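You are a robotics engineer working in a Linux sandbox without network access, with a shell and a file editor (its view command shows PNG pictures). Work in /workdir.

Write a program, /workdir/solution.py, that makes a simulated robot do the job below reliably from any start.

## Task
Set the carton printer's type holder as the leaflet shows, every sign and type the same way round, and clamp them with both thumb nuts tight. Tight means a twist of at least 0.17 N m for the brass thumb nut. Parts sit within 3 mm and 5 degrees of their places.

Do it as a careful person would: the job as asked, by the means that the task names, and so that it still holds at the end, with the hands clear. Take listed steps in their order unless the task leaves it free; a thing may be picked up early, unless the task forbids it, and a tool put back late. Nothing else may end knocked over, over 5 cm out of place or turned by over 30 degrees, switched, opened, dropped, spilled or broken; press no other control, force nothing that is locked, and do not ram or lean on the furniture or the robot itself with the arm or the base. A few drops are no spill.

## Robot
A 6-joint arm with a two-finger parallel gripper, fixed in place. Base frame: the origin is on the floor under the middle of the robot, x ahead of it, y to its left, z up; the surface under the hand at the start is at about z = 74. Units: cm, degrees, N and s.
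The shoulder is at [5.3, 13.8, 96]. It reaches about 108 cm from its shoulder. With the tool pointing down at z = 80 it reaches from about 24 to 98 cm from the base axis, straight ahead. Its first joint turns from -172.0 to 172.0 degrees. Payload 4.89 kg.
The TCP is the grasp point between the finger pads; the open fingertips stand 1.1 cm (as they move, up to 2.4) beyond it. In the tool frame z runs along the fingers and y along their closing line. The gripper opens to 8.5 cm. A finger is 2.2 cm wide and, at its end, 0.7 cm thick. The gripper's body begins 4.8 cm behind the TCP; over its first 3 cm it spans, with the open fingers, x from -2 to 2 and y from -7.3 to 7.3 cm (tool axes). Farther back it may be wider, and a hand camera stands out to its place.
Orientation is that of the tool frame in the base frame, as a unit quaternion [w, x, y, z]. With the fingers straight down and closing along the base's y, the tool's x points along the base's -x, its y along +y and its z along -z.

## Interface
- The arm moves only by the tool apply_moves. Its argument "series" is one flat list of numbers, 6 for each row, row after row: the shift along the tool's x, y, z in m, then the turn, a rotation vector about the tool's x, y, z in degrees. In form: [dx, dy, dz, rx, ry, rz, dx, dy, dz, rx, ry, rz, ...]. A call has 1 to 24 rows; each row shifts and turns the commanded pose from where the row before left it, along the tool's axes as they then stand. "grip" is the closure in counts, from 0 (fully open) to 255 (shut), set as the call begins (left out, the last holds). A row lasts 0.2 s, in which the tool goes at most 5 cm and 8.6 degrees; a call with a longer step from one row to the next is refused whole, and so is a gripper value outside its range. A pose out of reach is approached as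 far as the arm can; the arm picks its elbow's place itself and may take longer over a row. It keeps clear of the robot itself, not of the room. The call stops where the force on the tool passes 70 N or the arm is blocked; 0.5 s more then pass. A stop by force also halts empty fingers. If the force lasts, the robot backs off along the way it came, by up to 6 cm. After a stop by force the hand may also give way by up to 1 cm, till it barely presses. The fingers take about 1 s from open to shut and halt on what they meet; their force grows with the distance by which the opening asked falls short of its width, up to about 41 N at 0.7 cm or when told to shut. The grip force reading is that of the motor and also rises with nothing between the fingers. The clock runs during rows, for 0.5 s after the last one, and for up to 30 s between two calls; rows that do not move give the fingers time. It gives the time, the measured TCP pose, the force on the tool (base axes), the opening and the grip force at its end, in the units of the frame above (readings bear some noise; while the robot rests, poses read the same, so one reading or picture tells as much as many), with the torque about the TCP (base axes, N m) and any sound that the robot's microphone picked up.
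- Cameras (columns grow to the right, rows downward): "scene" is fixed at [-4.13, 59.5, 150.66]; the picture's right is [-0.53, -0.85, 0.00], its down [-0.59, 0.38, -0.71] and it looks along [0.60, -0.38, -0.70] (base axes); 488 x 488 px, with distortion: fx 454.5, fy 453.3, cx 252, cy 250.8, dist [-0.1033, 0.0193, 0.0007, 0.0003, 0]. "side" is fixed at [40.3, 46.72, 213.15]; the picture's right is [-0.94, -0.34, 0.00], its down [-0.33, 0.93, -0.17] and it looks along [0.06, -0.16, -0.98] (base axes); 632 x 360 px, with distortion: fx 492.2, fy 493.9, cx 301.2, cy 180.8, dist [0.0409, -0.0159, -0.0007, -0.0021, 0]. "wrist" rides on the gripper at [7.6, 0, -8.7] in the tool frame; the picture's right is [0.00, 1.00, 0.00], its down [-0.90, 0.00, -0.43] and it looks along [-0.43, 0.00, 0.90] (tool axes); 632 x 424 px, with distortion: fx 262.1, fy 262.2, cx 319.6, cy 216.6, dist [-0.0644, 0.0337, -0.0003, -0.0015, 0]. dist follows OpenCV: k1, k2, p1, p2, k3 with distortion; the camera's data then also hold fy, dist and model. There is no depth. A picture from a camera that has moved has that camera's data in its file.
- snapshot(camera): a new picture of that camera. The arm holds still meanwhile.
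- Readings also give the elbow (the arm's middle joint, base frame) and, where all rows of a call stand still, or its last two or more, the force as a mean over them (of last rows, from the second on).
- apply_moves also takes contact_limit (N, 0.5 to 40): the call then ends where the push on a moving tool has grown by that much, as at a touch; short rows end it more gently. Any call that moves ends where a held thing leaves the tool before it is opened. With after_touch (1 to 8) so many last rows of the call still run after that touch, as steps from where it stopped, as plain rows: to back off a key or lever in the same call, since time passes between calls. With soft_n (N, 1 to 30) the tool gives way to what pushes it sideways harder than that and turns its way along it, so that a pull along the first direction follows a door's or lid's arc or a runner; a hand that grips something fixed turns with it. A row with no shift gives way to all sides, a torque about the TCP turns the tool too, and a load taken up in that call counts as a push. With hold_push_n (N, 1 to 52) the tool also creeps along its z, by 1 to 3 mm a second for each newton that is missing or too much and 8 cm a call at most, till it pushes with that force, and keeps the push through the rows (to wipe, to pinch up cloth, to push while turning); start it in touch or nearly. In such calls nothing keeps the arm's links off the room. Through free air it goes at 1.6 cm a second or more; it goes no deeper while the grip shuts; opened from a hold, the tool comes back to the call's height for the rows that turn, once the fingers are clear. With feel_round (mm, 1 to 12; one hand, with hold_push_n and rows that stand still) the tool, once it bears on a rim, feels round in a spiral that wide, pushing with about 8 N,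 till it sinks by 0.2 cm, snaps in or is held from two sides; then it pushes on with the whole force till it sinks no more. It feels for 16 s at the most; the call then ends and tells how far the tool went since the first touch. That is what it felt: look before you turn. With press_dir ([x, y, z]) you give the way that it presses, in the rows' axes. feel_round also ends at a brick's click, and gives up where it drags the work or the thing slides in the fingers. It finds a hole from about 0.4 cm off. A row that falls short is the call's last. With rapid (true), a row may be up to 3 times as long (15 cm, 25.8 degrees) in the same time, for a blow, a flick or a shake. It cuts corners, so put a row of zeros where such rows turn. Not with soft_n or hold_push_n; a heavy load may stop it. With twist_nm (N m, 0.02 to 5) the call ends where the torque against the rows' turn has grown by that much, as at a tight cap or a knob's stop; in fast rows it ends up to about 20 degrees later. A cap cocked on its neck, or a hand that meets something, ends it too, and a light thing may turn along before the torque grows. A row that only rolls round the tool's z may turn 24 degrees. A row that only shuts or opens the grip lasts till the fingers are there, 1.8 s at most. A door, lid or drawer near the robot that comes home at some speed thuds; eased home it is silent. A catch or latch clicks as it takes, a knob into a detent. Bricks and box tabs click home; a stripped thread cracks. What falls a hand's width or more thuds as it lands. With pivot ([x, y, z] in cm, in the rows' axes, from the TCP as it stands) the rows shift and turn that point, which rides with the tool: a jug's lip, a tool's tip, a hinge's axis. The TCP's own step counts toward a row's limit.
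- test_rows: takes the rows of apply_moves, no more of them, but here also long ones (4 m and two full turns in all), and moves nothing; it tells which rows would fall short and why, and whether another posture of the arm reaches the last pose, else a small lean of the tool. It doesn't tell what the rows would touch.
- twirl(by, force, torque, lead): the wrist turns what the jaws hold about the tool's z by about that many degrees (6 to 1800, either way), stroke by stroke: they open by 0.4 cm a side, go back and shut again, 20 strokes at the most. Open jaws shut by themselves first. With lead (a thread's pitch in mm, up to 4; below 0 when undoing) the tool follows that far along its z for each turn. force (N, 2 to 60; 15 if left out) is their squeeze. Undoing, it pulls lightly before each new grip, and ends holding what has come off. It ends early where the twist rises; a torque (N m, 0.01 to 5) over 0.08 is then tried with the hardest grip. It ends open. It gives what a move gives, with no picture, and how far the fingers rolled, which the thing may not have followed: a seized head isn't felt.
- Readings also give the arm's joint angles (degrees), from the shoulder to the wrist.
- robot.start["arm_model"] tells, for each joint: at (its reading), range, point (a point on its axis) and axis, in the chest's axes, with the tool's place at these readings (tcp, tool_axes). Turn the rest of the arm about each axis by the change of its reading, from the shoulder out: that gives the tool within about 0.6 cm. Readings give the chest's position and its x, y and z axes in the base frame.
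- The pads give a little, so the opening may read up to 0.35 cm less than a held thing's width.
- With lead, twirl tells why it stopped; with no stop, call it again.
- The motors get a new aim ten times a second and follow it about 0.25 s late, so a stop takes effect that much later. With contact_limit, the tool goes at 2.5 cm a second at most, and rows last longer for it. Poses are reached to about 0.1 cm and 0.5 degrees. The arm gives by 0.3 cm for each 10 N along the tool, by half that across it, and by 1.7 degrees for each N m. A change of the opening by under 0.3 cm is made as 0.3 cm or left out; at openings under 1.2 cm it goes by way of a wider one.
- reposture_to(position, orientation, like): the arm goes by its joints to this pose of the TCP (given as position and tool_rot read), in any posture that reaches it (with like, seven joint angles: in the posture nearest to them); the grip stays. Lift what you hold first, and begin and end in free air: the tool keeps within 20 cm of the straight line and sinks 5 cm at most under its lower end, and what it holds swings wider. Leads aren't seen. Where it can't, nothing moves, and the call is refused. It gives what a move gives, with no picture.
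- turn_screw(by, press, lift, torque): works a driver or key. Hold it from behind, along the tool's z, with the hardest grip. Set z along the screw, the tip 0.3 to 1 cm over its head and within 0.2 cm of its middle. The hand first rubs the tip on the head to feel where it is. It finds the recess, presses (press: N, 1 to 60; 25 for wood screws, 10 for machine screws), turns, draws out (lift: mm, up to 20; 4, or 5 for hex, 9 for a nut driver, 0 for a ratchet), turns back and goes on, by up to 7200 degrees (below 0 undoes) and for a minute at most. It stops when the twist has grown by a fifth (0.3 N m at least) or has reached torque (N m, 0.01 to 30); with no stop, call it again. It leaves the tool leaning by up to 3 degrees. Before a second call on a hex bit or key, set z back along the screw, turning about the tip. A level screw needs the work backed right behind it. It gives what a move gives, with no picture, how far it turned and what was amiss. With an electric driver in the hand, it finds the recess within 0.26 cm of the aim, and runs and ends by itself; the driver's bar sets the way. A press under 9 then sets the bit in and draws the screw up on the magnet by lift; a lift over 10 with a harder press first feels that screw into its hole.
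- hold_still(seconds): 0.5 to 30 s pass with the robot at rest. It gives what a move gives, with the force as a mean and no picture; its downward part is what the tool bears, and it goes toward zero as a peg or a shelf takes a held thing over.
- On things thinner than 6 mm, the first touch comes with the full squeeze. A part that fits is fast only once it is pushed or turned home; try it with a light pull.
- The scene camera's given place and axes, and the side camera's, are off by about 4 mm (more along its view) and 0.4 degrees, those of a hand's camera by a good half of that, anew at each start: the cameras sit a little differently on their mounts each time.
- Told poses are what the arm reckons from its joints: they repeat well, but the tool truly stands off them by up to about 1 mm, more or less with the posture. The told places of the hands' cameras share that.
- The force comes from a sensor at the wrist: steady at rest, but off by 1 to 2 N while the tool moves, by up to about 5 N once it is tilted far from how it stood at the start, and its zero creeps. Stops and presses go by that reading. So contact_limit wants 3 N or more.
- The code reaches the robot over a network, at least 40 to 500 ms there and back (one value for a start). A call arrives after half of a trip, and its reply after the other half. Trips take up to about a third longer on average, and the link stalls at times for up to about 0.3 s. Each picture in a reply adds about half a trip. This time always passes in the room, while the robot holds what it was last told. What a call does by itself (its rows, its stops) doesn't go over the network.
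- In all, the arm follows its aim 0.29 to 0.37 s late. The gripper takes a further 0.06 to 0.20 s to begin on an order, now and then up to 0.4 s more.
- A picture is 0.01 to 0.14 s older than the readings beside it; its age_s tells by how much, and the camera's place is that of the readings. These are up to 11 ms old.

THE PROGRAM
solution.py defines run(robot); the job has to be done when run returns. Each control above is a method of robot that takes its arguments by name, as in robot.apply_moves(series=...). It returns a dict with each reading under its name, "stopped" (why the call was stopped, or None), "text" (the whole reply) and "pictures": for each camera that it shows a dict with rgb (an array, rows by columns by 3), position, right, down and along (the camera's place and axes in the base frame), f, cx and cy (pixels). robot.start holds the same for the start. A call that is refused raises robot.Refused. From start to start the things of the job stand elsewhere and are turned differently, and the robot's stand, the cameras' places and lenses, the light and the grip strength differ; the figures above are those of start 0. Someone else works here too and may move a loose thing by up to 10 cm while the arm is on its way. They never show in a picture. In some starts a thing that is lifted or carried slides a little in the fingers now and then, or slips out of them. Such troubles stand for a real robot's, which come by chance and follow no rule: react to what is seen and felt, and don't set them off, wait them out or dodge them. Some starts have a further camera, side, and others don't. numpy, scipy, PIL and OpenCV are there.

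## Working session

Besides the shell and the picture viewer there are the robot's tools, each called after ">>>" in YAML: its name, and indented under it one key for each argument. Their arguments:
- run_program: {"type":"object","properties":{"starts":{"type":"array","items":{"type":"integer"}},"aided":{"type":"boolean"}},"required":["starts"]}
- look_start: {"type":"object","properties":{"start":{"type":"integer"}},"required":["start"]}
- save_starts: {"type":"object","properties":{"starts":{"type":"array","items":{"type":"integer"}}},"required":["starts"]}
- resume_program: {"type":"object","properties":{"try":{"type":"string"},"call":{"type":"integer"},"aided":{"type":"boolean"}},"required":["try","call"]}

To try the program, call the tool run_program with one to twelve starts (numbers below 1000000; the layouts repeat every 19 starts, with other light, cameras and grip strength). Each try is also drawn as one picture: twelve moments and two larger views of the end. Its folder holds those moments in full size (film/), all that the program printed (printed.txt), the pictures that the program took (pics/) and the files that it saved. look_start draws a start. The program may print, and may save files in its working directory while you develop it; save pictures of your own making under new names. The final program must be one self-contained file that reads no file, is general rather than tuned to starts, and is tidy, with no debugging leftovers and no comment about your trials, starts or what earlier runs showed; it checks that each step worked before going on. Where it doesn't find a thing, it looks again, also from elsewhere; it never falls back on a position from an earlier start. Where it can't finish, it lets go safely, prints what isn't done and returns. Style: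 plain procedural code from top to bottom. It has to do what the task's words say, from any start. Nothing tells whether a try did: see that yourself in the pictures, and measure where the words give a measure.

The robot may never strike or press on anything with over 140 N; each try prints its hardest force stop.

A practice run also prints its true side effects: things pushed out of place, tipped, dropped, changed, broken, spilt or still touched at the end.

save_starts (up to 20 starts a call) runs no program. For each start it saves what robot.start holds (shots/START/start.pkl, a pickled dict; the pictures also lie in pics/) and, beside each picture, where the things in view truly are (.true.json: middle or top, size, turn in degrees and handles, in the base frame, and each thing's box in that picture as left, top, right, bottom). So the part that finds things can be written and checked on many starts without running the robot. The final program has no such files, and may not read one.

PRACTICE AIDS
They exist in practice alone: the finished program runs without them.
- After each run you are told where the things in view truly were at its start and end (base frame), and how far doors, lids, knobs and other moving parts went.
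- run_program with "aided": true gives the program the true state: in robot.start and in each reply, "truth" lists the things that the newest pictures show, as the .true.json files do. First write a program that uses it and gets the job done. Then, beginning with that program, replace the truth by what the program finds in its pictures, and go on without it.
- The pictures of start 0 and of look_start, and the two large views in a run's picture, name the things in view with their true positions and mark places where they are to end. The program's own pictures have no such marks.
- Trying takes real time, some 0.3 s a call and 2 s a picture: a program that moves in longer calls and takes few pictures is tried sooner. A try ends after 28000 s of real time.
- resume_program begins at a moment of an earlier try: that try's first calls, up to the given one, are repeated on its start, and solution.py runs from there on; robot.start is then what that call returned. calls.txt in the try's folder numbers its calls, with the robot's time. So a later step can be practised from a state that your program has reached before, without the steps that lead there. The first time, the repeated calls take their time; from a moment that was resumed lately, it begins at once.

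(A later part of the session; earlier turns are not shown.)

```bash
cd /workdir; cat src/e_arm.py src/g_handle.py
```

```text
# ---------------------------------------------------------------- moving the arm

def tool_pose(position, heading, tilt=0.0, roll=0.0):
    """The fingers point down and the camera's side faces the heading. A tilt turns the hand about the closing line,
    at 25 so far that the camera looks straight down; a roll leans it towards one finger."""
    return pose(position, heading) @ nudge((0, 0, 0, 180 + roll, 0, 0)) @ nudge((0, 0, 0, 0, tilt, 0))


def told_pose(reply):
    frame = pose(reply["position"])
    frame[:3, :3] = Rotation.from_quat(np.roll(reply["tool_rot"], -1)).as_matrix()
    return frame


def wrist_stop(job, place):
    """The heading at which the last joint meets its stop when the tool points down over a place."""
    x, y = place[:2] - job.shoulder[:2]
    return np.degrees(np.arctan2(y, x) - np.arcsin(min(1.0, 13.5 / np.hypot(x, y))))


def winding(job, tool):
    """The heading of the tool, counted so that no turn passes the last joint's stop, and the degrees left to that stop."""
    stop = wrist_stop(job, tool[:2, 3])
    turn = (yaw_of(tool) - stop) % 360
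    return stop + turn, min(turn, 360 - turn) - 5


def overreach(job, tool):
    """By how much a pose lies farther out than the arm reaches with its elbow still a little bent."""
    x, y, z = tool[:3, 3] - 24.2 * tool[:3, 2] - job.shoulder
    return np.sqrt(max(0.0, x * x + y * y - 13.3 ** 2)) - 10.0 - np.sqrt(80.3 ** 2 - z * z)


def between(job, start, end, step=4.0):
    """Poses that lead straight from start to end, one row apart."""
    first, last = winding(job, start)[0], winding(job, end)[0]
    lean = pose((0, 0, 0), -first)[:3, :3] @ start[:3, :3]
    swing = Rotation.from_matrix(lean.T @ pose((0, 0, 0), -last)[:3, :3] @ end[:3, :3]).as_rotvec(degrees=True)
    shift = end[:3, 3] - start[:3, 3]
    count = int(max(np.linalg.norm(shift) / step, (abs(last - first) + np.linalg.norm(swing)) / 8.0)) + 1
    poses = []
    for part in np.arange(1, count + 1) / count:
        frame = pose(start[:3, 3] + part * shift, first + part * (last - first))
        frame[:3, :3] = frame[:3, :3] @ lean @ Rotation.from_rotvec(part * swing, degrees=True).as_matrix()
        poses.append(frame)
    return poses


def command(job, control, **arguments):
    """Calls one of the robot's controls, and keeps track of the tool and of what it holds."""
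    try:
        reply = getattr(job.robot, control)(**arguments)
    except job.robot.Refused as refusal:
        job.aim = job.tool
        raise Setback(f"the robot refused a move: {refusal}") from None
    job.tool, job.gap = told_pose(reply), reply["finger_gap"]
    error = np.linalg.inv(job.aim) @ job.tool
    turn = Rotation.from_matrix(error[:3, :3]).as_rotvec(degrees=True)
    if reply["stopped"] or np.abs(error[:3, 3]).max() > 0.1 or np.abs(turn).max() > 0.5:
        job.aim = job.tool
    if job.held and (job.gap < 0.55 * job.held.width or "left the tool" in (reply["stopped"] or "")):
        name, job.held = job.held.name, None
        job.astray[name] = job.tool[:2, 3]
        raise Setback(f"{name} slipped out of the fingers")
    return reply


def move(job, waypoints, step=4.0, **options):
    """Goes through the waypoints; returns why the arm stopped early, or None."""
    poses = [job.aim]
    for waypoint in waypoints:
        if not np.allclose(waypoint, poses[-1], atol=0.003):
            poses += between(job, poses[-1], waypoint, step) + [waypoint]
    for first in range(0, len(poses) - 1, 24):
        rows, previous = [], job.aim
        for frame in poses[first + 1:first + 25]:
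            change = np.linalg.inv(previous) @ frame
            rows += [*(change[:3, 3] / 100), *Rotation.from_matrix(change[:3, :3]).as_rotvec(degrees=True)]
            previous = frame
        job.aim = previous
        stopped = command(job, "apply_moves", series=[float(value) for value in rows], **options)["stopped"]
        if stopped:
            return stopped
        if np.linalg.norm(job.tool[:3, 3] - previous[:3, 3]) > 0.4:
            return "the pose is out of reach"
    return None


def lower(job, height, step, limit):
    """Goes straight down to a height of the TCP; returns True if it met something on the way."""
    return move(job, [at_height(job.aim, height)], step, contact_limit=limit) is not None


def set_fingers(job, gap):
    return command(job, "apply_moves", series=[0.0] * 6, grip=int(np.clip(round(255 * (1 - gap / 8.5)), 0, 255)))


def load_boxes(job, tool):
    return boxes_of(job.held.name, tool @ job.held.offset) if job.held else []


def obstacles(job, but=None):
    return [box for name, frame in job.things.items() if name != but for box in boxes_of(name, frame)]


def cruising(job, tool):
    """The pose, raised as far as it takes for hand and load to pass over everything but the leaflet.
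    A load goes straight up; empty fingers go back the way they point."""
    highest = max([TABLE + POCKET_FLOOR + PIECE_TOP] + [filling([box])[:, 2].max() for box in obstacles(job, "leaflet")])
    lowest = filling(hand_boxes(tool, 0.0) + hand_boxes(tool, job.gap) + load_boxes(job, tool))[:, 2].min()
    way = np.array([0, 0, 1]) if job.held else tool[:3, 2] / tool[2, 2]
    return pose(way * max(0.0, highest + HEADROOM - lowest)) @ tool


def travel(job, target):
    """Rises, crosses to the target, round the leaflet if need be, and sinks to it. Loads are carried more slowly."""
    leaflet = job.things.get("leaflet")
    ends = [cruising(job, job.aim), cruising(job, target)]
    routes = [ends]
    if leaflet is not None:
        for distance in (8, 14, 20):
            pulled = [pose(-leaflet[:3, 1] * max(0.0, local(leaflet, end[:3, 3])[1] + distance)) @ end for end in ends]
            routes.append([ends[0], *pulled, ends[1]])

    def room(route):
        tools = [tool for start, end in zip(route, route[1:]) for tool in between(job, start, end)]
        points = np.vstack([filling(hand_boxes(tool, job.gap) + load_boxes(job, tool)) for tool in tools])
        return min(1.5, clearance(points, boxes_of("leaflet", leaflet)))

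    stopped = move(job, [*(max(routes, key=room) if len(routes) > 1 else ends), target], 2.0 if job.held else 4.0)
    if stopped:
        raise Setback(f"the arm was stopped on its way: {stopped}")


def rise(job):
    move(job, [cruising(job, job.aim)], 2.0)


# ---------------------------------------------------------------- picking up and putting down

def sides_to_grip(name):
    """The sides by which a part can be gripped, as turn, roll and width, each with the places for the
    fingertips there, as shift across the fingers, height over the part's underside and drawback."""
    if name in NUTS:
        tips = [(shift, height, 0.3 * abs(shift) + 0.5 * abs(height - 0.4))
                for shift in (0.0, -0.45, 0.45) for height in (0.4, 0.7, 0.9, 0.05, -0.3)]
        return [(turn, 0, 2 * NUT_RADIUS, tips) for turn in range(0, 360, 20)]
    if name == "bar":
        rib = (0, 0.6, [(2.0, BAR_FLAT + 0.2, 0.0)])
        others = [(roll, width, [(shift, height, drawback + 0.06 * abs(shift)) for shift in (0.0, -5.0, 5.0)])
                  for roll, width, height, drawback in ((90, 0.8, 0.95, 0.0), (-90, 0.8, 0.95, 0.0), (70, 1.5, 0.85, 0.8),
                                                        (-70, 1.5, 0.85, 0.8), (180, 2.6, -0.2, 0.0))]
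        return [(turn, *side) for turn in (0, 180) for side in [rib, *others]]
    x, y = half_body(name)
    return [(turn, 0, 2 * across, [(shift, height, 0.2 * abs(shift) + 0.3 * (height - 1.2))
                                   for shift in (0.0, -0.4 * along, 0.4 * along) for height in (1.2, 1.8)])
            for turn, across, along in ((0, y, x), (180, y, x), (90, x, y), (270, x, y))]


def grips_on(job, name):
    """The grips on a part that the arm can take. The hand leans only for what lies awry or too far away.
    A direct grip lets the part go straight into the holder."""
    frame, awry = job.things[name], name in job.awry
    far = overreach(job, tool_pose((*frame[:2, 3], HOVER), 0)) > -2
    axis = pose((0, 0, BAR_FLAT / 2))
    for (turn, roll, width, tips), tilt in product(sides_to_grip(name), range(-180, 180, 15) if awry or far else [0]):
        side = frame @ axis @ pose((0, 0, 0), turn) @ nudge((0, 0, 0, roll, 0, 0)) @ np.linalg.inv(axis)
        way = tool_pose((0, 0, 0), 0, tilt)
        hand = side @ way
        lean = np.degrees(np.arccos(np.clip(-hand[2, 2], -1, 1)))
        if lean > 50 or hand[2, 0] < -0.6 or winding(job, hand)[1] < 12 + 0.6 * lean:
            continue
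        from_below = abs(tilt) > 90
        width += 0.8 * (from_below and name in PIECES and turn % 180 == 0)
        left_over = abs(tilt - np.clip(tilt, *TILT_RANGE)) + abs(roll - np.clip(roll, *ROLL_RANGE))
        for (shift, height, drawback), spare in product(tips, (2.2, 1.6, 0.8) if awry else (1.6, 0.8)):
            pads = height + 0.8 * abs(way[2, 2]) + 1.1 * abs(way[2, 0])
            tool = side @ pose((shift, 0, top_of(name) - pads if from_below else pads)) @ way
            tool = tool @ pose((0, 0, 0.8 - fingertips(width)))
            direct = not (awry or tilt or name in PIECES and turn % 180 or name in NUTS and shift)
            drawback += 0.2 * (2.2 - spare) + 0.008 * lean + 0.004 * min(abs(tilt), 45) + 0.02 * left_over - 0.6 * direct
            if overreach(job, at_height(tool, max(tool[2, 3], HOVER))) < 0:
                yield SimpleNamespace(name=name, tool=tool, width=width, opening=width + spare, tilt=tilt, roll=roll,
                                      direct=direct, drawback=drawback)


def best_grip(job, names):
    """Of all grips on the named parts, the one with room for the hand, few drawbacks and a short way.
    Those like one that has been tried in vain come later."""
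    def cost(grip):
        turn = abs(winding(job, grip.tool)[0] - winding(job, job.aim)[0])
        alike = sum(np.allclose(grip.tool[:3, :3], tool[:3, :3], atol=0.3) and apart(grip.tool, tool) < 1.5
                    for tool in job.tried)
        return grip.drawback + 0.002 * apart(grip.tool, job.aim) + 0.0004 * turn + 0.5 * alike

    best, least = None, np.inf
    for grip in sorted((grip for name in names for grip in grips_on(job, name)), key=cost):
        if cost(grip) >= least:
            break
        points = filling(hand_boxes(grip.tool, grip.opening) + hand_boxes(grip.tool, grip.width)[:2])
        if points[:, 2].min() > TABLE + 0.2:
            room = clearance(points, obstacles(job, grip.name))
            total = cost(grip) + max(0.0, 0.6 - room) + 6 * max(0.0, 0.15 - room)
            if total < least:
                best, least = grip, total
    if best is None:
        raise Unfinished(f"out of reach: {', '.join(names)}")
    return best


def approach(job, names):
    """Hovers over one of the named parts till a fresh picture confirms the grip on it."""
    fresh = set()
    for _ in range(6):
        grip = best_grip(job, names)
        if grip.name in fresh and apart(grip.tool, job.aim) < 3 and abs(wrap(yaw_of(grip.tool) - yaw_of(job.aim))) < 25:
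            return grip
        if abs(job.gap - grip.opening) > 0.3:
            set_fingers(job, grip.opening)
        place = job.things[grip.name][:2, 3]
        travel(job, at_height(grip.tool, HOVER))
        fresh = take_stock(job, look(job), place, 14)
        if grip.name not in fresh:
            job.astray[grip.name] = place
            job.tried.append(grip.tool)
            raise Setback(f"{grip.name} is not where it was")
    raise Setback("no steady sight of the next part")


def grasp(job, grip):
    frame, leeway = job.things[grip.name], 0.8 if grip.name in job.awry else 0.2
    if abs(job.gap - grip.opening) > 0.3:
        set_fingers(job, grip.opening)
    job.astray[grip.name] = middle_of(grip.name, frame)[:2]
    job.tried.append(grip.tool)
    travel(job, cruising(job, grip.tool))
    stopped = move(job, [grip.tool], 0.5, contact_limit=6)
    shortfall = local(grip.tool, job.tool[:3, 3]) * (1, 0, 1)
    if stopped and shortfall[2] < -leeway:
        raise Setback(f"the fingers met something on their way down to {grip.name}")
    set_fingers(job, 0.0)
    if abs(job.gap - grip.width) > leeway + 0.1 or job.gap < 0.3:
        set_fingers(job, max(grip.opening, job.gap + 0.8))
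        raise Setback(f"the fingers did not close on {grip.name} as they should")
    del job.things[grip.name], job.astray[grip.name]
    job.awry.discard(grip.name)
    job.held = SimpleNamespace(name=grip.name, width=job.gap, tilt=grip.tilt, roll=grip.roll,
                               offset=np.linalg.inv(grip.tool @ pose(shortfall)) @ frame)


def pick(job, names):
    """Lifts one of the named parts that is not done yet, held so that it can go straight into the holder."""
    names = [name for name in names if name not in job.done]
    grip = approach(job, names)
    grasp(job, grip)
    if not grip.direct:
        raise Setback(f"{grip.name} lay awkwardly and is taken afresh from a free place")
    if grip.name in NUTS:
        job.held.offset[:3, :3] = tool_pose((0, 0, 0), 0)[:3, :3]
    measure_load(job, look(job), (1, 0, 0))
    rise(job)


def measure_load(job, view, way):
    """Finds where the held part sits between the fingers. One picture can't tell the two ways along the pads apart, so
    the level one is measured while the part stands on the table, and the upright one, in which it may slide, later."""
    name = job.held.name
    edges = nut_edges() if name in NUTS else bar_edges() if name == "bar" else piece_edges(name)
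    play = (*(0.4 * np.abs(way) + (0, 0.05, 0)), 0, 0, 0.15)
    best = (None, 0.0)
    for slide in (0, 0.3, -0.3, 0.6, -0.6, 0.9, 1.2):
        sighting = fit(view, edges, view.tool @ job.held.offset @ pose(slide * np.array(way)), play, (6, 3, 2))
        best = max(best, sighting, key=lambda pair: pair[1])
        if best[1] > 0.8:
            break
    if best[1] < 0.55:
        raise Setback(f"{name} does not sit square in the fingers")
    job.held.offset = np.linalg.inv(view.tool) @ best[0]


def let_go(job, spare):
    """Opens and draws back. The part counts as astray till it has been checked."""
    held, job.held = job.held, None
    job.things[held.name] = job.tool @ held.offset
    job.astray[held.name] = middle_of(held.name, job.things[held.name])[:2]
    set_fingers(job, held.width + spare)
    rise(job)


def set_aside(job):
    """Puts the held part down on a free place, as nearly upright as the hand can lean.
    Only places between those where things have stood are sure to be on the table."""
    holder, held, boxes = job.things["holder"], job.held, obstacles(job)
    ground = cv2.convexHull(np.float32([holder[:2, 3], *job.ground]))
    lean = (np.clip(held.tilt, *TILT_RANGE), np.clip(held.roll, *ROLL_RANGE))
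    height = TABLE - filling(load_boxes(job, tool_pose((0, 0, 0), 0, *lean)))[:, 2].min()

    def merit(tool):
        hand = hand_boxes(tool, held.width + 2.0)
        room = min(4.0, clearance(filling(hand[:4] + load_boxes(job, tool)), boxes), 2 + clearance(filling(hand), boxes))
        inside = cv2.pointPolygonTest(ground, tuple(tool[:2, 3]), True)
        return (room + 3 * min(0.0, room - 1) + 0.5 * min(0.0, inside - 2) - 0.01 * apart(tool, job.aim)
                - max(0.0, overreach(job, tool_pose((*tool[:2, 3], HOVER), 0)) + 8))

    tools = [tool_pose(apply(holder, (x, y, height - TABLE)), yaw_of(holder) + turn, *lean)
             for x, y, turn in product(range(-30, 31, 3), range(-21, 4, 3), range(0, 360, 90))]
    travel(job, cruising(job, max((tool for tool in tools if winding(job, tool)[1] > 45), key=merit)))
    lower(job, height - 1.5, 0.3, 5)
    let_go(job, 2.0)


def line_up(job, place, height, turn):
    """Brings the held part over a place in the holder, its underside at a height, by pictures that show both."""
    holder = job.things["holder"]

    def aim():
        return holder @ pose((*place, height), turn) @ np.linalg.inv(job.held.offset)

    travel(job, cruising(job, aim()))
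    for _ in range(4):
        view = look(job)
        measure_load(job, view, (0, 0, -1))
        holder = follow_holder(job, view)
        error = np.linalg.inv(view.tool) @ aim()
        if np.abs(error[:2, 3]).max() < 0.07 and abs(error[2, 3]) < 0.25 and abs(yaw_of(error)) < 0.6:
            return
        job.aim = view.tool
        move(job, [at_height(aim(), max(job.aim[2, 3], aim()[2, 3]))])
        if lower(job, aim()[2, 3], 0.5, 5) and underside_height(job) > height + 0.2:
            raise Setback(f"{job.held.name} met something on its way down")


def underside_height(job):
    return (job.tool @ job.held.offset)[2, 3] - TABLE


def lower_load(job, height, step, limit):
    """Lowers the held part till its underside is at a height over the table or it meets something."""
    lower(job, job.tool[2, 3] + height - underside_height(job), step, limit)


def feel_in(job, push):
    command(job, "apply_moves", series=[0.0] * 24, hold_push_n=push, feel_round=3)
    job.aim = job.tool
```

```bash
cd /workdir; cat src/f_look.py src/h_job.py
```

```text
# ---------------------------------------------------------------- looking round

def look(job):
    """A picture of the wrist camera, placed by the tool's pose and the camera's mount."""
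    view = make_view(job.robot.snapshot(camera="wrist")["pictures"]["wrist"])
    view.tool = pose(job.tool[:3, 3])
    view.tool[:3, :3] = view.frame[:3, :3] @ drawn_mount()[:3, :3].T
    view.frame = view.tool @ (drawn_mount() if job.mount is None else job.mount)
    view.solids = hand_boxes(view.tool, job.gap)[:-1]
    if "leaflet" in job.things:
        view.solids += boxes_of("leaflet", job.things["leaflet"])
    return view


def drawn_mount():
    frame = pose(CAMERA_PLACE)
    frame[:3, :3] = Rotation.from_matrix(CAMERA_AXES).as_matrix()
    return frame


def drawn_in(job, tool):
    """The pose, shifted as far as it takes to lie within reach and clear of the leaflet."""
    outward = tool[:2, 3] - job.shoulder[:2]
    distance = np.linalg.norm(outward)
    tool = pose((*outward / distance * (max(0.0, 30 - distance) - max(0.0, overreach(job, tool))), 0)) @ tool
    leaflet = job.things.get("leaflet")
    while leaflet is not None and clearance(filling(hand_boxes(tool, 8.5)), boxes_of("leaflet", leaflet)) < 2:
        tool = pose(-leaflet[:3, 1]) @ tool
    return tool


def look_down(job, place, height, heading):
    """A picture from a height above a place on the table, or from as near to that as the arm gets."""
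    for turn in (0, 60, -60):
        tool = tool_pose((0, 0, 0), heading + turn, 10)
        tool[:3, 3] = (*place[:2], TABLE + height) - tool[:3, :3] @ CAMERA_PLACE
        tool = drawn_in(job, tool)
        if winding(job, tool)[1] > 15:
            break
    travel(job, tool)
    return look(job)


def look_round(job, place, height):
    """Slanting pictures of a place from four sides, with the fingers spread out of the way."""
    set_fingers(job, 8.5)
    headings = wrist_stop(job, place) + np.array([45, 135, 225, 315])
    views = []
    for heading in headings if winding(job, job.aim)[0] < headings.mean() else headings[::-1]:
        tool = drawn_in(job, tool_pose((*place, TABLE + height), heading, -8) @ pose((3, 0, 0)))
        if winding(job, tool)[1] > 15:
            travel(job, tool)
            views.append(look(job))
    return views


def find_holder(job):
    """Places the holder, and the leaflet behind it, well enough for a close look."""
    scene = make_view(job.robot.snapshot(camera="scene")["pictures"]["scene"])
    sightings = spot_holder(scene, (58, 10), 60)
    move(job, [at_height(job.aim, max(job.aim[2, 3], TABLE + 33))])
    for place in [sighting[:2, 3] for sighting in sightings[:1]] + [(60, 30), (60, 0), (60, -30), (40, 50)]:
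        view = look_down(job, place, 41, yaw_of(sightings[0]) - 90 if sightings else 180)
        for frame in spot_holder(view, place, 35)[:1]:
            holder, share = fit(view, holder_edges(), frame, (0.4, 0.4, 0.2, 0, 0, 2), (4, 3, 2))
            if share > 0.5:
                job.things["holder"] = at_height(holder, TABLE)
                leaflets = [holder @ np.linalg.inv(rough) @ edge for rough in sightings[:1]
                            for edge in spot_leaflet(scene, rough)] or spot_leaflet(view, holder)
                job.things["leaflet"] = leaflets[0] if leaflets else holder @ pose((0, 10, 0))
                return
    raise Setback("the type holder was not found")


def calibrate(job):
    """Finds how the camera sits on the hand, and the holder's exact pose, from pictures taken from three sides."""
    holder, sightings = job.things["holder"], []
    for turn in (180, 270, 0):
        tool = tool_pose((0, 0, 0), yaw_of(holder) + turn)
        tool[:3, 3] = apply(holder, (0, 0, 12.5)) - 3 * tool[:3, 0]
        if winding(job, tool)[1] > 15:
            travel(job, tool)
            view = look(job)
            frame, share = fit(view, holder_edges(), holder, (0.4, 0.4, 0.3, 0.5, 0.5, 1), (7, 4, 2))
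            if share > 0.5:
                sightings.append((view, find_edges(view, holder_edges(), frame, 2)))
    if len(sightings) < 2:
        raise Setback("the holder was not where it had been seen")

    def placed(values):
        return holder @ pose((*values[6:8], 0), values[8])

    def errors(values):
        mount = drawn_mount() @ nudge(values[:6])
        return np.concatenate([misses(view, found, placed(values), view.tool @ mount) + values[9]
                               for view, found in sightings] + [2 * values[:6]])

    values = least_squares(errors, np.zeros(10), loss="soft_l1", f_scale=0.3).x
    job.mount, job.things["holder"] = drawn_mount() @ nudge(values[:6]), placed(values)


def seated_boxes(job, holder):
    """The room that the finished parts take, with the holder at a pose."""
    shift = holder @ np.linalg.inv(job.things["holder"])
    return [box for name in job.done for box in boxes_of(name, shift @ job.things[name])]


def refind_holder(job):
    """Looks from above whether the holder has been moved, and moves what is known of it and its contents along."""
    old = holder = job.things["holder"]
    for height in (41, 22):
        view = look_down(job, holder[:2, 3], height, yaw_of(holder) - 90)
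        seen = spot_pieces(view, holder[:2, 3], 25, TABLE + POCKET_FLOOR)
        guesses = [seen[name] @ np.linalg.inv(pocket_pose(name)) for name in seen if name in job.done]
        fits = [fit(view, holder_edges(), guess, (0.4, 0.4, 0, 0, 0, 2), (5, 3, 2), seated_boxes(job, guess))
                for guess in [holder, *guesses, *spot_holder(view, holder[:2, 3], 25)]]
        holder, share = max(fits, key=lambda pair: pair[1])
    if share > 0.5 and (apart(holder, old) > 0.2 or abs(wrap(yaw_of(holder) - yaw_of(old))) > 0.8):
        for name in ["holder", *job.done]:
            job.things[name] = holder @ np.linalg.inv(old) @ job.things[name]


def spot(job, view, middle, radius):
    """The parts that the picture shows standing on the table. A nut is taken for the one that was nearest."""
    def distance(nut, name):
        return apart(nut, job.things[name]) if name in job.things else 4.0

    seen = {**spot_pieces(view, middle, radius, TABLE), **spot_bar(view, middle, radius)}
    for nut in sorted(spot_nuts(view, middle, radius), key=lambda nut: min(distance(nut, name) for name in NUTS)):
        for name in sorted(set(NUTS) - set(seen), key=lambda name: (distance(nut, name), name))[:1]:
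            seen[name] = nut
    return seen


def take_stock(job, view, middle, radius):
    """Notes where the things that stand on the table are, and returns their names."""
    seen = {name: frame for name, frame in spot(job, view, middle, radius).items()
            if name not in job.done | job.awry and (np.abs(local(job.things["holder"], frame[:3, 3])[:2]) > PLATE).any()}
    job.things.update(seen)
    job.ground += [frame[:2, 3] for frame in seen.values()]
    return set(seen)


def overviews(job, places, turn=-90):
    """Pictures from high over places in the holder's frame, one by one, each with its place; stock is taken of each."""
    holder = job.things["holder"]
    for x, y in places:
        place = apply(holder, (x, y, 0))[:2]
        view = look_down(job, place, 39, yaw_of(holder) + turn)
        take_stock(job, view, place, 36)
        yield view, place


def survey(job):
    """Looks over the table round the holder until all parts are known."""
    for _ in overviews(job, NEAR_PLACES):
        if all(name in job.things for name in [*PARTS, "T"]):
            return


def relocate(job, name, place):
    """Looks from all sides for a part near a place. It is awry unless the pictures agree that it stands on the table."""
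    job.awry.discard(name)
    for last in (False, True):
        job.things.pop(name, None)
        views = look_round(job, place, 20 if name == "bar" else 14)
        sightings = [job.things[name] for view in views if name in take_stock(job, view, place, 16)]
        agreed = len(sightings) > 1 and max(apart(sighting, sightings[-1]) for sighting in sightings) < 0.45
        if agreed and not (name in NUTS and upside_down(views, middle_of(name, sightings[-1]))):
            return
        job.things.pop(name, None)
        frame, rating = locate(name, views, job.things, place)
        place, before = middle_of(name, frame)[:2], place
        if rating < 0.1:
            return
        if rating > 0.2 and (last or np.linalg.norm(place - before) < 4):
            job.things[name] = frame
            job.awry.add(name)
            return


def search(job, name):
    """Looks all over the table for a part, and then closely where the pictures show something like it."""
    for turn in (-90, 180):
        hints = []
        for view, place in overviews(job, NEAR_PLACES + FAR_PLACES, turn):
            if name in job.things:
                relocate(job, name, job.things[name][:2, 3])
            if name in job.things:
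                return
            places, votes = likely_places(name, [evidence(view, job.things)], place)
            hints.append((votes[0], places[0, :2]))
        for _, place in sorted(hints, key=lambda hint: -hint[0])[:3]:
            relocate(job, name, place)
            if name in job.things:
                return
    raise Unfinished(f"{name} was not found")


def in_pocket(job, name, view):
    """Whether the picture shows the piece in its pocket, the right way round."""
    pocket = job.things["holder"] @ pocket_pose(name)
    frame, share = fit(view, piece_edges(name), pocket, (0.3, 0.3, 0, 0, 0, 3), (4, 2))
    return share > 0.6 and apart(frame, pocket) < 0.3 and abs(wrap(yaw_of(frame) - yaw_of(pocket))) < 4


def follow_holder(job, view):
    """The holder's pose as this picture shows it. Where its frame is hidden, the pieces in it vouch for it."""
    holder = job.things["holder"]
    solids = load_boxes(job, view.tool) + seated_boxes(job, holder)
    frame, share = fit(view, holder_edges(), holder, (0.07, 0.07, 0, 0, 0, 0.15), (4, 2), solids)
    if share > 0.5:
        return frame
    if any(in_pocket(job, name, view) for name in job.done.intersection(POCKETS)):
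        return holder
    job.astray["holder"] = holder[:2, 3]
    raise Setback("the holder is not where it was")


# ---------------------------------------------------------------- the steps of the leaflet

def top_height(job, place, expected):
    """Feels with shut fingers how high something stands over the table at a place in the holder."""
    holder = job.things["holder"]
    set_fingers(job, 0.0)
    tools = [tool_pose(apply(holder, (*place, 0)), yaw_of(holder) + turn) for turn in (0, 180)]
    travel(job, cruising(job, min(tools, key=lambda tool: abs(winding(job, tool)[0] - winding(job, job.aim)[0]))))
    lower(job, TABLE + expected - 0.4 + fingertips(0), 0.1, 6)
    height = job.tool[2, 3] - fingertips(0) - TABLE
    rise(job)
    return height


def stands_flat(job, name):
    return top_height(job, POCKETS[name], POCKET_FLOOR + PIECE_TOP) < POCKET_FLOOR + PIECE_TOP + 0.16


def tick_off(job, name):
    del job.astray[name]
    job.done.add(name)


def strike_off(job, names):
    for name in names:
        job.done.remove(name)
        job.astray[name] = job.things[name][:2, 3]
    if names:
        raise Setback(f"not properly seated: {', '.join(names)}")


def set_piece(job, names):
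    """Sets one more of the named pieces into its pocket."""
    pick(job, names)
    name = job.held.name
    line_up(job, POCKETS[name], FRAME_TOP + 0.4, 0)
    lower_load(job, POCKET_FLOOR - 0.3, 0.1, 5)
    if underside_height(job) > POCKET_FLOOR + 0.12:
        feel_in(job, 8)
    if underside_height(job) > POCKET_FLOOR + 0.35:
        raise Setback(f"{name} has not found its pocket")
    let_go(job, 0.8)
    move(job, [at_height(job.aim, HOVER + 1)])
    if not (in_pocket(job, name, look(job)) and stands_flat(job, name)):
        raise Setback(f"{name} has not gone home in its pocket")
    tick_off(job, name)


def unseated(job):
    """The pieces that no picture from above shows in their own pockets."""
    holder, names = job.things["holder"], list(POCKETS)
    for y in (0, -5):
        if names:
            view = look_down(job, apply(holder, (0, y, 0)), 26, yaw_of(holder) - 90)
            names = [name for name in names if not in_pocket(job, name, view)]
    return names


def set_bar(job):
    pick(job, ["bar"])
    middle = np.mean(STUDS, axis=0)
    turned = wrap(yaw_of(job.tool @ job.held.offset) - yaw_of(job.things["holder"]))
    line_up(job, middle, STUD_TOP + 0.5, 180 * (abs(turned) > 90))
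    lower_load(job, BAR_SEAT + 0.6, 0.12, 6)
    if underside_height(job) > BAR_SEAT + 1.0:
        feel_in(job, 10)
    if underside_height(job) > BAR_SEAT + 1.0:
        raise Setback("the bar has not gone on to the studs")
    let_go(job, 0.7)
    seat = top_height(job, middle, BAR_SEAT + BAR_TOP) - BAR_TOP
    job.things["bar"] = job.things["holder"] @ pose((*middle, seat))
    if seat > BAR_SEAT + 0.18:
        grasp(job, best_grip(job, ["bar"]))
        set_aside(job)
        strike_off(job, [name for name in POCKETS if not stands_flat(job, name)])
    if abs(seat - BAR_SEAT) > 0.18:
        raise Setback("the bar did not lie flat on the pieces' feet")
    tick_off(job, "bar")


def twist_withstood(job):
    """Turns the nut on in small steps with the hardest grip, past a whole facet of its rim, and reads the twist."""
    heading = max(winding(job, job.tool)[0], wrist_stop(job, job.tool[:2, 3]) + 70)
    move(job, [tool_pose(job.tool[:3, 3], heading)])
    zero = np.mean([set_fingers(job, 3.7)["ft_torque"][2] for _ in range(4)])
    set_fingers(job, 0.0)
    twists = [0.0, 0.0]
    while len(twists) < 24 and np.mean(twists[-2:]) < TWIST and job.gap > NUT_RADIUS:
        twists.append(command(job, "apply_moves", series=[0.0] * 5 + [1.8])["ft_torque"][2] - zero)
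    set_fingers(job, 3.7)
    job.aim = job.tool
    return np.convolve(twists, (0.5, 0.5)).max()


def screw_down(job):
    """Spins the nut between the fingers down its stud; returns the twist that it withstands in the end."""
    twist = 0.0
    for rounds in range(5):
        stopped = command(job, "twirl", by=1800, lead=1.0, torque=TWIST)["stopped"]
        job.aim = job.tool
        if stopped or rounds >= 2:
            twist = max(twist, twist_withstood(job))
        if twist > 1.25 * TIGHT:
            break
    return twist


def set_nut(job, stud):
    pick(job, NUTS)
    name = job.held.name
    line_up(job, stud, STUD_TOP + 0.4, 180 * (stud[0] > 0))
    lower_load(job, STUD_TOP - 0.6, 0.1, 5)
    feel_in(job, 8)
    if underside_height(job) > STUD_TOP - 0.25:
        raise Setback("the nut has not found the stud")
    job.held, job.things[name] = None, job.things["holder"] @ pose((*stud, BAR_SEAT + BAR_FLAT))
    job.astray[name] = job.things[name][:2, 3]
    twist = screw_down(job)
    if twist < TIGHT / 2:
        raise Setback("the nut turns without getting tight")
    rise(job)
    if top_height(job, stud, BAR_SEAT + BAR_FLAT + NUT_TOP) > BAR_SEAT + BAR_FLAT + NUT_TOP + 0.2:
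        raise Setback("the nut has stuck before it reached the bar")
    print(f"{name} withstands {twist:.2f} N m")
    job.slack += [name] * bool(twist < TIGHT)
    tick_off(job, name)


def unscrew(job, name, stud):
    """Takes a nut off the stud on which it sits."""
    height = middle_of(name, job.things[name])[2] - NUT_TOP / 2 - TABLE
    job.things[name] = job.things["holder"] @ pose((*stud, height))
    job.awry.discard(name)
    grasp(job, best_grip(job, [name]))
    held, job.held = job.held, None
    for _ in range(4):
        command(job, "twirl", by=-1800, lead=-1.0)
        job.aim = job.tool
        if job.gap < held.width + 0.3:
            job.held = held
            return
    job.astray[name] = job.tool[:2, 3]
    raise Setback("the nut has not come off its stud")


def put_right(job):
    """Moves one of the parts that lie awry to a free place, and so turns it more nearly upright."""
    grip = best_grip(job, sorted(job.awry))
    place = local(job.things["holder"], middle_of(grip.name, job.things[grip.name]))
    studs = [stud for stud in STUDS if np.linalg.norm(place[:2] - stud) < 0.6]
    if grip.name in NUTS and studs:
        unscrew(job, grip.name, studs[0])
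    else:
        grasp(job, grip)
    set_aside(job)


def clear_hand(job):
    """Gets the hand empty and clear of everything."""
    rise(job)
    if job.held:
        set_aside(job)
    if job.astray:
        move(job, [at_height(job.aim, max(job.aim[2, 3], HOVER + 2))])


def find_everything(job):
    """Makes sure that the holder and all parts are known, looking afresh for what has gone astray."""
    if job.mount is None:
        find_holder(job)
        calibrate(job)
        survey(job)
    if job.astray.pop("holder", None) is not None:
        refind_holder(job)
    while job.astray:
        relocate(job, *job.astray.popitem())
    for name in PARTS:
        if name not in job.things:
            search(job, name)


def next_step(job):
    clear_hand(job)
    find_everything(job)
    if job.awry:
        put_right(job)
    elif not job.done.issuperset(BLOCKS):
        set_piece(job, BLOCKS)
    elif not job.done.issuperset(TYPES):
        set_piece(job, TYPES)
    elif "bar" not in job.done:
        strike_off(job, unseated(job))
        set_bar(job)
    else:
        set_nut(job, STUDS[len(job.done.intersection(NUTS))])


def do_job(job):
    record = tries = 0
    while not job.done.issuperset(PARTS):
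        try:
            next_step(job)
        except Setback as setback:
            print(setback)
        tries = 0 if len(job.done) > record else tries + 1
        record = max(record, len(job.done))
        if tries == TRIES:
            raise Unfinished(f"{TRIES} attempts in a row got no further")
    job.done.difference_update(unseated(job))


def run(robot):
    tool = told_pose(robot.start)
    job = SimpleNamespace(
        robot=robot, shoulder=np.add(robot.start["chest position"], robot.start["arm_model"]["point"][0]),
        tool=tool, aim=tool, gap=robot.start["finger_gap"],  # as last read, and as last commanded
        mount=None,   # the camera's pose on the hand, once it is measured
        things={},    # the poses of what is known and not in the hand
        held=None,
        done=set(),
        slack=[],     # nuts that are on, but that the fingers could not get tight
        astray={},    # where to look for things whose pose is in doubt
        awry=set(),   # parts that don't stand upright on the table
        ground=[],    # places where things have stood on the table
        tried=[])     # the tool's poses in the grips tried so far
    try:
        do_job(job)
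    except (Setback, Unfinished) as reason:
        print(f"Stopping: {reason}")
        with suppress(Setback):
            clear_hand(job)
    undone = [name for name in PARTS if name not in job.done or name in job.slack]
    print(f"Not done: {', '.join(undone)}" if undone else "The holder is set and clamped.")
```

```bash
cd /workdir; cat src/c_vision.py src/d_spot.py
```

```text
# ---------------------------------------------------------------- pictures

def make_view(picture):
    """A picture with its camera's pose and lens, and the boxes that are known to block the view."""
    axes = np.column_stack([picture[key] for key in ("right", "down", "along")])
    frame = pose(picture["position"])
    frame[:3, :3] = Rotation.from_matrix(axes).as_matrix()
    return SimpleNamespace(
        rgb=np.asarray(picture["rgb"], np.float32), frame=frame, solids=[],
        focal=np.array([picture["f"], picture.get("fy", picture["f"])]),
        centre=np.array([picture["cx"], picture["cy"]]), lens=picture.get("dist", [0.0] * 5))


def project(view, points, frame=None):
    seen = local(view.frame if frame is None else frame, points)
    depth = np.maximum(seen[..., 2], 0.1)
    x, y = np.clip(seen[..., 0] / depth, -2, 2), np.clip(seen[..., 1] / depth, -2, 2)
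    k1, k2, p1, p2, k3 = view.lens
    square = x * x + y * y
    capped = np.minimum(square, 2.5)
    gain = 1 + capped * (k1 + capped * (k2 + capped * k3))
    bent = np.stack([x * gain + 2 * p1 * x * y + p2 * (square + 2 * x * x),
                     y * gain + p1 * (square + 2 * y * y) + 2 * p2 * x * y], -1)
    return bent * view.focal + view.centre


def visible(view, points, solids=()):
    """Which points lie inside the picture with no box (pose, low corner, high corner) in the way."""
    pixels = project(view, points)
    free = (pixels > 4).all(-1) & (pixels < np.array(view.rgb.shape[1::-1]) - 5).all(-1)
    for frame, low, high in [*view.solids, *solids]:
        eye = local(frame, view.frame[:3, 3])
        rays = local(frame, points) - eye + 1e-9
        first, second = (low - eye) / rays, (high - eye) / rays
        enter, leave = np.minimum(first, second).max(-1), np.maximum(first, second).min(-1)
        free &= (enter > leave) | (enter > 1) | (leave < 0)
    return free


def plan_view(view, middle, height, radius, scale):
    """The picture laid out on a level plane round a place; returns colours, validity and the grid."""
    steps = np.arange(-int(radius * scale), int(radius * scale) + 1) / scale
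    grid = np.stack(np.broadcast_arrays(middle[0] + steps[None], middle[1] + steps[:, None], height), -1)
    pixels = project(view, grid).astype(np.float32)
    shrink = view.focal[0] / (view.frame[2, 3] - height) / scale
    source = cv2.GaussianBlur(view.rgb, None, max(0.3, 0.35 * shrink))
    colours = cv2.remap(source, pixels[..., 0], pixels[..., 1], cv2.INTER_LINEAR, borderMode=cv2.BORDER_REPLICATE)
    return colours, visible(view, grid), grid


def find_edges(view, edges, frame, reach, solids=()):
    """Looks across each visible edge point of a model, up to reach pixels, for the step in its colour mix."""
    normals = np.column_stack([edges[:, 2:4], np.zeros(len(edges))])
    facing = ((local(frame, view.frame[:3, 3])[:2] - edges[:, :2]) * edges[:, 2:4]).sum(1) > 0
    points = np.column_stack([edges[:, :2], np.where(facing, edges[:, 4], edges[:, 5])])
    keep = np.isfinite(points[:, 2])
    keep[keep] = visible(view, apply(frame, points[keep]), solids)
    points, normals, mixes = points[keep], normals[keep], edges[keep, 6].astype(int)
    pixels = project(view, apply(frame, points))
    along = project(view, apply(frame, points + 0.05 * np.cross(normals, [0, 0, 1]))) - pixels
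    along /= np.linalg.norm(along, axis=1, keepdims=True) + 1e-9
    across = along[:, ::-1] * [-1, 1]
    across *= np.sign(((project(view, apply(frame, points + 0.05 * normals)) - pixels) * across).sum(1))[:, None]
    steps = np.arange(-reach - 1.5, reach + 1.6, 0.25)
    spots = (pixels[:, None, None] + steps[:, None, None] * across[:, None, None]
             + np.array([-1.0, 0.0, 1.0])[:, None] * along[:, None, None])
    colours = np.stack([map_coordinates(view.rgb[..., band], [spots[..., 1], spots[..., 0]], order=1, mode="nearest")
                        for band in range(3)], -1).mean(2)
    profiles = (colours * MIXES[mixes][:, None]).sum(-1)
    fall = -4 * gaussian_filter1d(profiles, 2.8, axis=1, order=1, mode="nearest")
    peak = 6 + fall[:, 6:-6].argmax(1)
    before, top, after = (fall[np.arange(len(peak)), peak + shift] for shift in (-1, 0, 1))
    good = (top >= before) & (top >= after) & (top > 0.8 + 0.02 * colours.mean((1, 2)))
    offset = steps[peak] + 0.125 * (before - after) / np.minimum(before - 2 * top + after, -1e-6)
    return SimpleNamespace(points=points[good], pixels=(pixels + offset[:, None] * across)[good],
                           across=across[good], mixes=mixes[good], tried=mixes)


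def misses(view, found, frame, camera=None):
    """How far, in pixels, the model's edge points lie outside the edges found."""
    return ((project(view, apply(frame, found.points), camera) - found.pixels) * found.across).sum(1)


def fit(view, edges, frame, play, reaches=(5, 3, 2), solids=()):
    """Moves a model till its edges lie on those of the picture. play gives, for each of the six
    freedoms in the model's axes, how far it may be off. Returns the pose and the share of edges that agree,
    of the dark ones if the model has any."""
    play = np.array(play, float)
    free = np.flatnonzero(play)
    values = np.zeros(len(free) + len(MIXES))

    def moved(values):
        change = np.zeros(6)
        change[free] = values[:len(free)] * play[free]
        return frame @ nudge(change)

    def errors(values):
        bloom = 0.3 * values[len(free):]
        return np.concatenate([(misses(view, found, moved(values)) + bloom[found.mixes]) / 0.4, values])

    for reach in reaches:
        found = find_edges(view, edges, moved(values), reach, solids)
        if len(found.points) < 8:
            return frame, 0.0
        values = least_squares(errors, values, loss="cauchy", f_scale=1.5, max_nfev=25).x
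    telling = DARK if DARK in edges[:, 6] else edges[0, 6]
    agree = found.mixes[np.abs(errors(values)[:len(found.points)]) < 2.2]
    return moved(values), np.sum(agree == telling) / max(np.sum(found.tried == telling), 12)


# ---------------------------------------------------------------- spotting things

def warmth(colours):
    """Below zero on the blue table, far below on the holder's frame, high on rubber, wood and brass."""
    return (colours[..., 0] - colours[..., 2]) / (colours[..., 0] + colours[..., 2] + 12)


def paleness(colours):
    """High on all that is warmer or lighter than the table."""
    return warmth(colours) + 0.25 * np.log(colours[..., 0] + 12)


def orangeness(colours):
    return np.clip((colours[..., 0] - colours[..., 1]) / (colours[..., 1] + 60), 0.0, 0.3)


def shape_of(name):
    """How a thing looks from above: (polygon, value) layers, of which the first is the whole patch."""
    if name in PIECES:
        x, y = half_body(name)
        return [(oblong(0, 0, x - 0.2, y - 0.2), 1.0)] + [(polygon, 0.0) for polygon in SIGNS[name]]
    return {
        "block": [(oblong(0, 0, 3.0, 2.8), 0.0), (oblong(0, 0, 2.3, 2.1), 1.0), (oblong(0, 0, 1.2, 1.5), 0.6)],
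        "type": [(oblong(0, 0, 2.0, 2.4), 0.0), (oblong(0, 0, 1.3, 1.7), 1.0), (oblong(0, 0, 0.6, 1.1), 0.7)],
        "holder": [(oblong(0, 0, 15, 8.3), 0.0), (oblong(0, 0, *PLATE), 0.4), (oblong(0, 0, 8.4, 6.4), -1.0)]
        + [(pocket, 0.4) for pocket in pocket_outlines()],
        "bar": [(oblong(0, 0, 14, 2.3), 0.0), (oblong(0, 0, 12.8, 1.35), 1.0)],
        "nut": [(arc(0, 0, radius, radius, 0, 360), value) for radius, value in ((2.3, 0.0), (1.35, 1.0), (0.3, 0.5))],
        "leaflet": [(oblong(0, 0, 24, 2.5), 0.0), (oblong(0, 1.25, 21, 1.25), 1.0)],
    }[name]


@lru_cache(None)
def patterns(names, step, scale):
    """The named shapes at every turn: their labels, and their pixel values and masks as matrices."""
    radius = max(np.linalg.norm(shape_of(name)[0][0], axis=1).max() for name in names)
    labels = [(name, yaw) for name in names for yaw in range(0, 360, step)]
    values = np.array([paint(shape_of(name), radius, scale, yaw).ravel() for name, yaw in labels])
    masks = np.array([paint([(shape_of(name)[0][0], 1.0)], radius, scale, yaw).ravel() > 0.9 for name, yaw in labels])
    return labels, values * masks, masks.astype(np.float32)


def match(feature, valid, seeds, grid, names, step, least, share):
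    """Correlates turned shapes with a plan view at the seed pixels. Returns (score, name, pose) for
    scores over least, best first and no two on one spot; share is how much of a shape has to be in view."""
    labels, values, masks = patterns(tuple(names), step, round(1 / (grid[0, 1, 0] - grid[0, 0, 0]), 2))
    side = round(np.sqrt(values.shape[1]))
    windows, holes = (np.lib.stride_tricks.sliding_window_view(np.pad(layer.astype(np.float32), side // 2), (side, side))
                      for layer in ((feature - feature.mean()) * valid, valid))
    spots, hits = np.argwhere(seeds & valid), []
    for first in range(0, len(spots), 400):
        rows, columns = spots[first:first + 400].T
        patch, seen = (layer[rows, columns].reshape(len(rows), -1) for layer in (windows, holes))
        count = seen @ masks.T + 1e-3
        total, wanted = patch @ masks.T, seen @ values.T
        spread = (patch ** 2 @ masks.T - total ** 2 / count) * (seen @ (values ** 2).T - wanted ** 2 / count)
        scores = (patch @ values.T - total * wanted / count) / np.sqrt(np.maximum(spread, 1e-3))
        scores *= count > share * masks.sum(1)
        hits += zip(scores.max(1), scores.argmax(1), grid[rows, columns])
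    found = []
    for score, index, place in sorted(hits, key=lambda hit: -hit[0]):
        if score > least and all(np.hypot(*(place - other[:3, 3])[:2]) > 2.3 for _, _, other in found):
            found.append((score, labels[index][0], pose((*place[:2], TABLE), labels[index][1])))
    return found


def stands_out(feature, near, far):
    """By how much a spot of radius near pixels lies above its surroundings of radius far."""
    return cv2.blur(feature, (2 * near + 1,) * 2) - cv2.blur(feature, (2 * far + 1,) * 2)


def strongest(values, valid, count):
    return valid & (values >= np.sort(np.where(valid, values, -np.inf), axis=None)[-count:][0])


def spot_holder(view, middle, radius):
    colours, valid, grid = plan_view(view, middle, TABLE + FRAME_TOP, radius, 2.0)
    feature = warmth(colours)
    near_frame = strongest(-stands_out(feature, 1, 7), valid, 1500)
    return [frame for _, _, frame in match(feature, valid, near_frame, grid, ["holder"], 3, 0.55, 0.5)]


def spot_leaflet(view, holder):
    """Sightings of the leaflet's lower edge, behind the holder; y points to its back."""
    colours, valid, grid = plan_view(view, apply(holder, (0, 16, 0)), TABLE, 45, 1.5)
    place = local(holder, grid)
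    seeds = (np.abs(place[..., 0]) < 22) & (np.abs(place[..., 1] - 18) < 12)
    return [frame for _, _, frame in match(paleness(colours), valid, seeds, grid, ["leaflet"], 2, 0.8, 0.7)
            if abs(wrap(yaw_of(frame) - yaw_of(holder))) < 50]


def spot_pieces(view, middle, radius, base):
    """The pieces that stand at about the height base, by name."""
    colours, valid, grid = plan_view(view, middle, base + PIECE_TOP - 0.15, radius, 4.0)
    feature = orangeness(colours)
    seeds = cv2.blur((feature > 0.07).astype(np.float32), (11, 11)) > 0.45
    found = []
    for _, _, rough in match(feature, valid, seeds, grid, ["block", "type"], 10, 0.6, 0.8):
        colours, seen, close = plan_view(view, rough[:2, 3], base + PIECE_TOP - 0.08, 3.6, 10.0)
        near = np.linalg.norm(close[..., :2] - rough[:2, 3], axis=-1) < 0.55
        for score, name, frame in match(np.log(colours[..., 0] + 30), seen, near, close, PIECES, 4, 0.66, 0.9)[:1]:
            frame, share = fit(view, piece_edges(name), at_height(frame, base), (0.3, 0.3, 0, 0, 0, 4), (3, 2))
            if share > 0.6:
                found.append((score * share, name, frame))
    return {name: frame for _, name, frame in sorted(found, key=lambda sighting: sighting[0])}


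def spot_bar(view, middle, radius):
    colours, valid, grid = plan_view(view, middle, TABLE + BAR_FLAT, radius, 2.5)
    feature = paleness(colours)
    ridge = strongest(stands_out(feature, 2, 6), valid, 2500)
    for _, _, frame in match(feature, valid, ridge, grid, ["bar"], 2, 0.75, 0.5)[:3]:
        frame, share = fit(view, bar_edges(), frame, (0.4, 0.4, 0, 0, 0, 2), (6, 3, 2))
        if share > 0.4:
            return {"bar": frame}
    return {}


def spot_nuts(view, middle, radius):
    colours, valid, grid = plan_view(view, middle, TABLE + 1.0, radius, 6.0)
    feature = paleness(colours)
    fits = [fit(view, nut_edges(), frame, (0.3, 0.3, 0, 0, 0, 0), (4, 2))
            for _, _, frame in match(feature, valid, stands_out(feature, 5, 13) > 0.15, grid, ["nut"], 360, 0.78, 0.85)]
    return [frame for frame, share in fits if share > 0.5]
```

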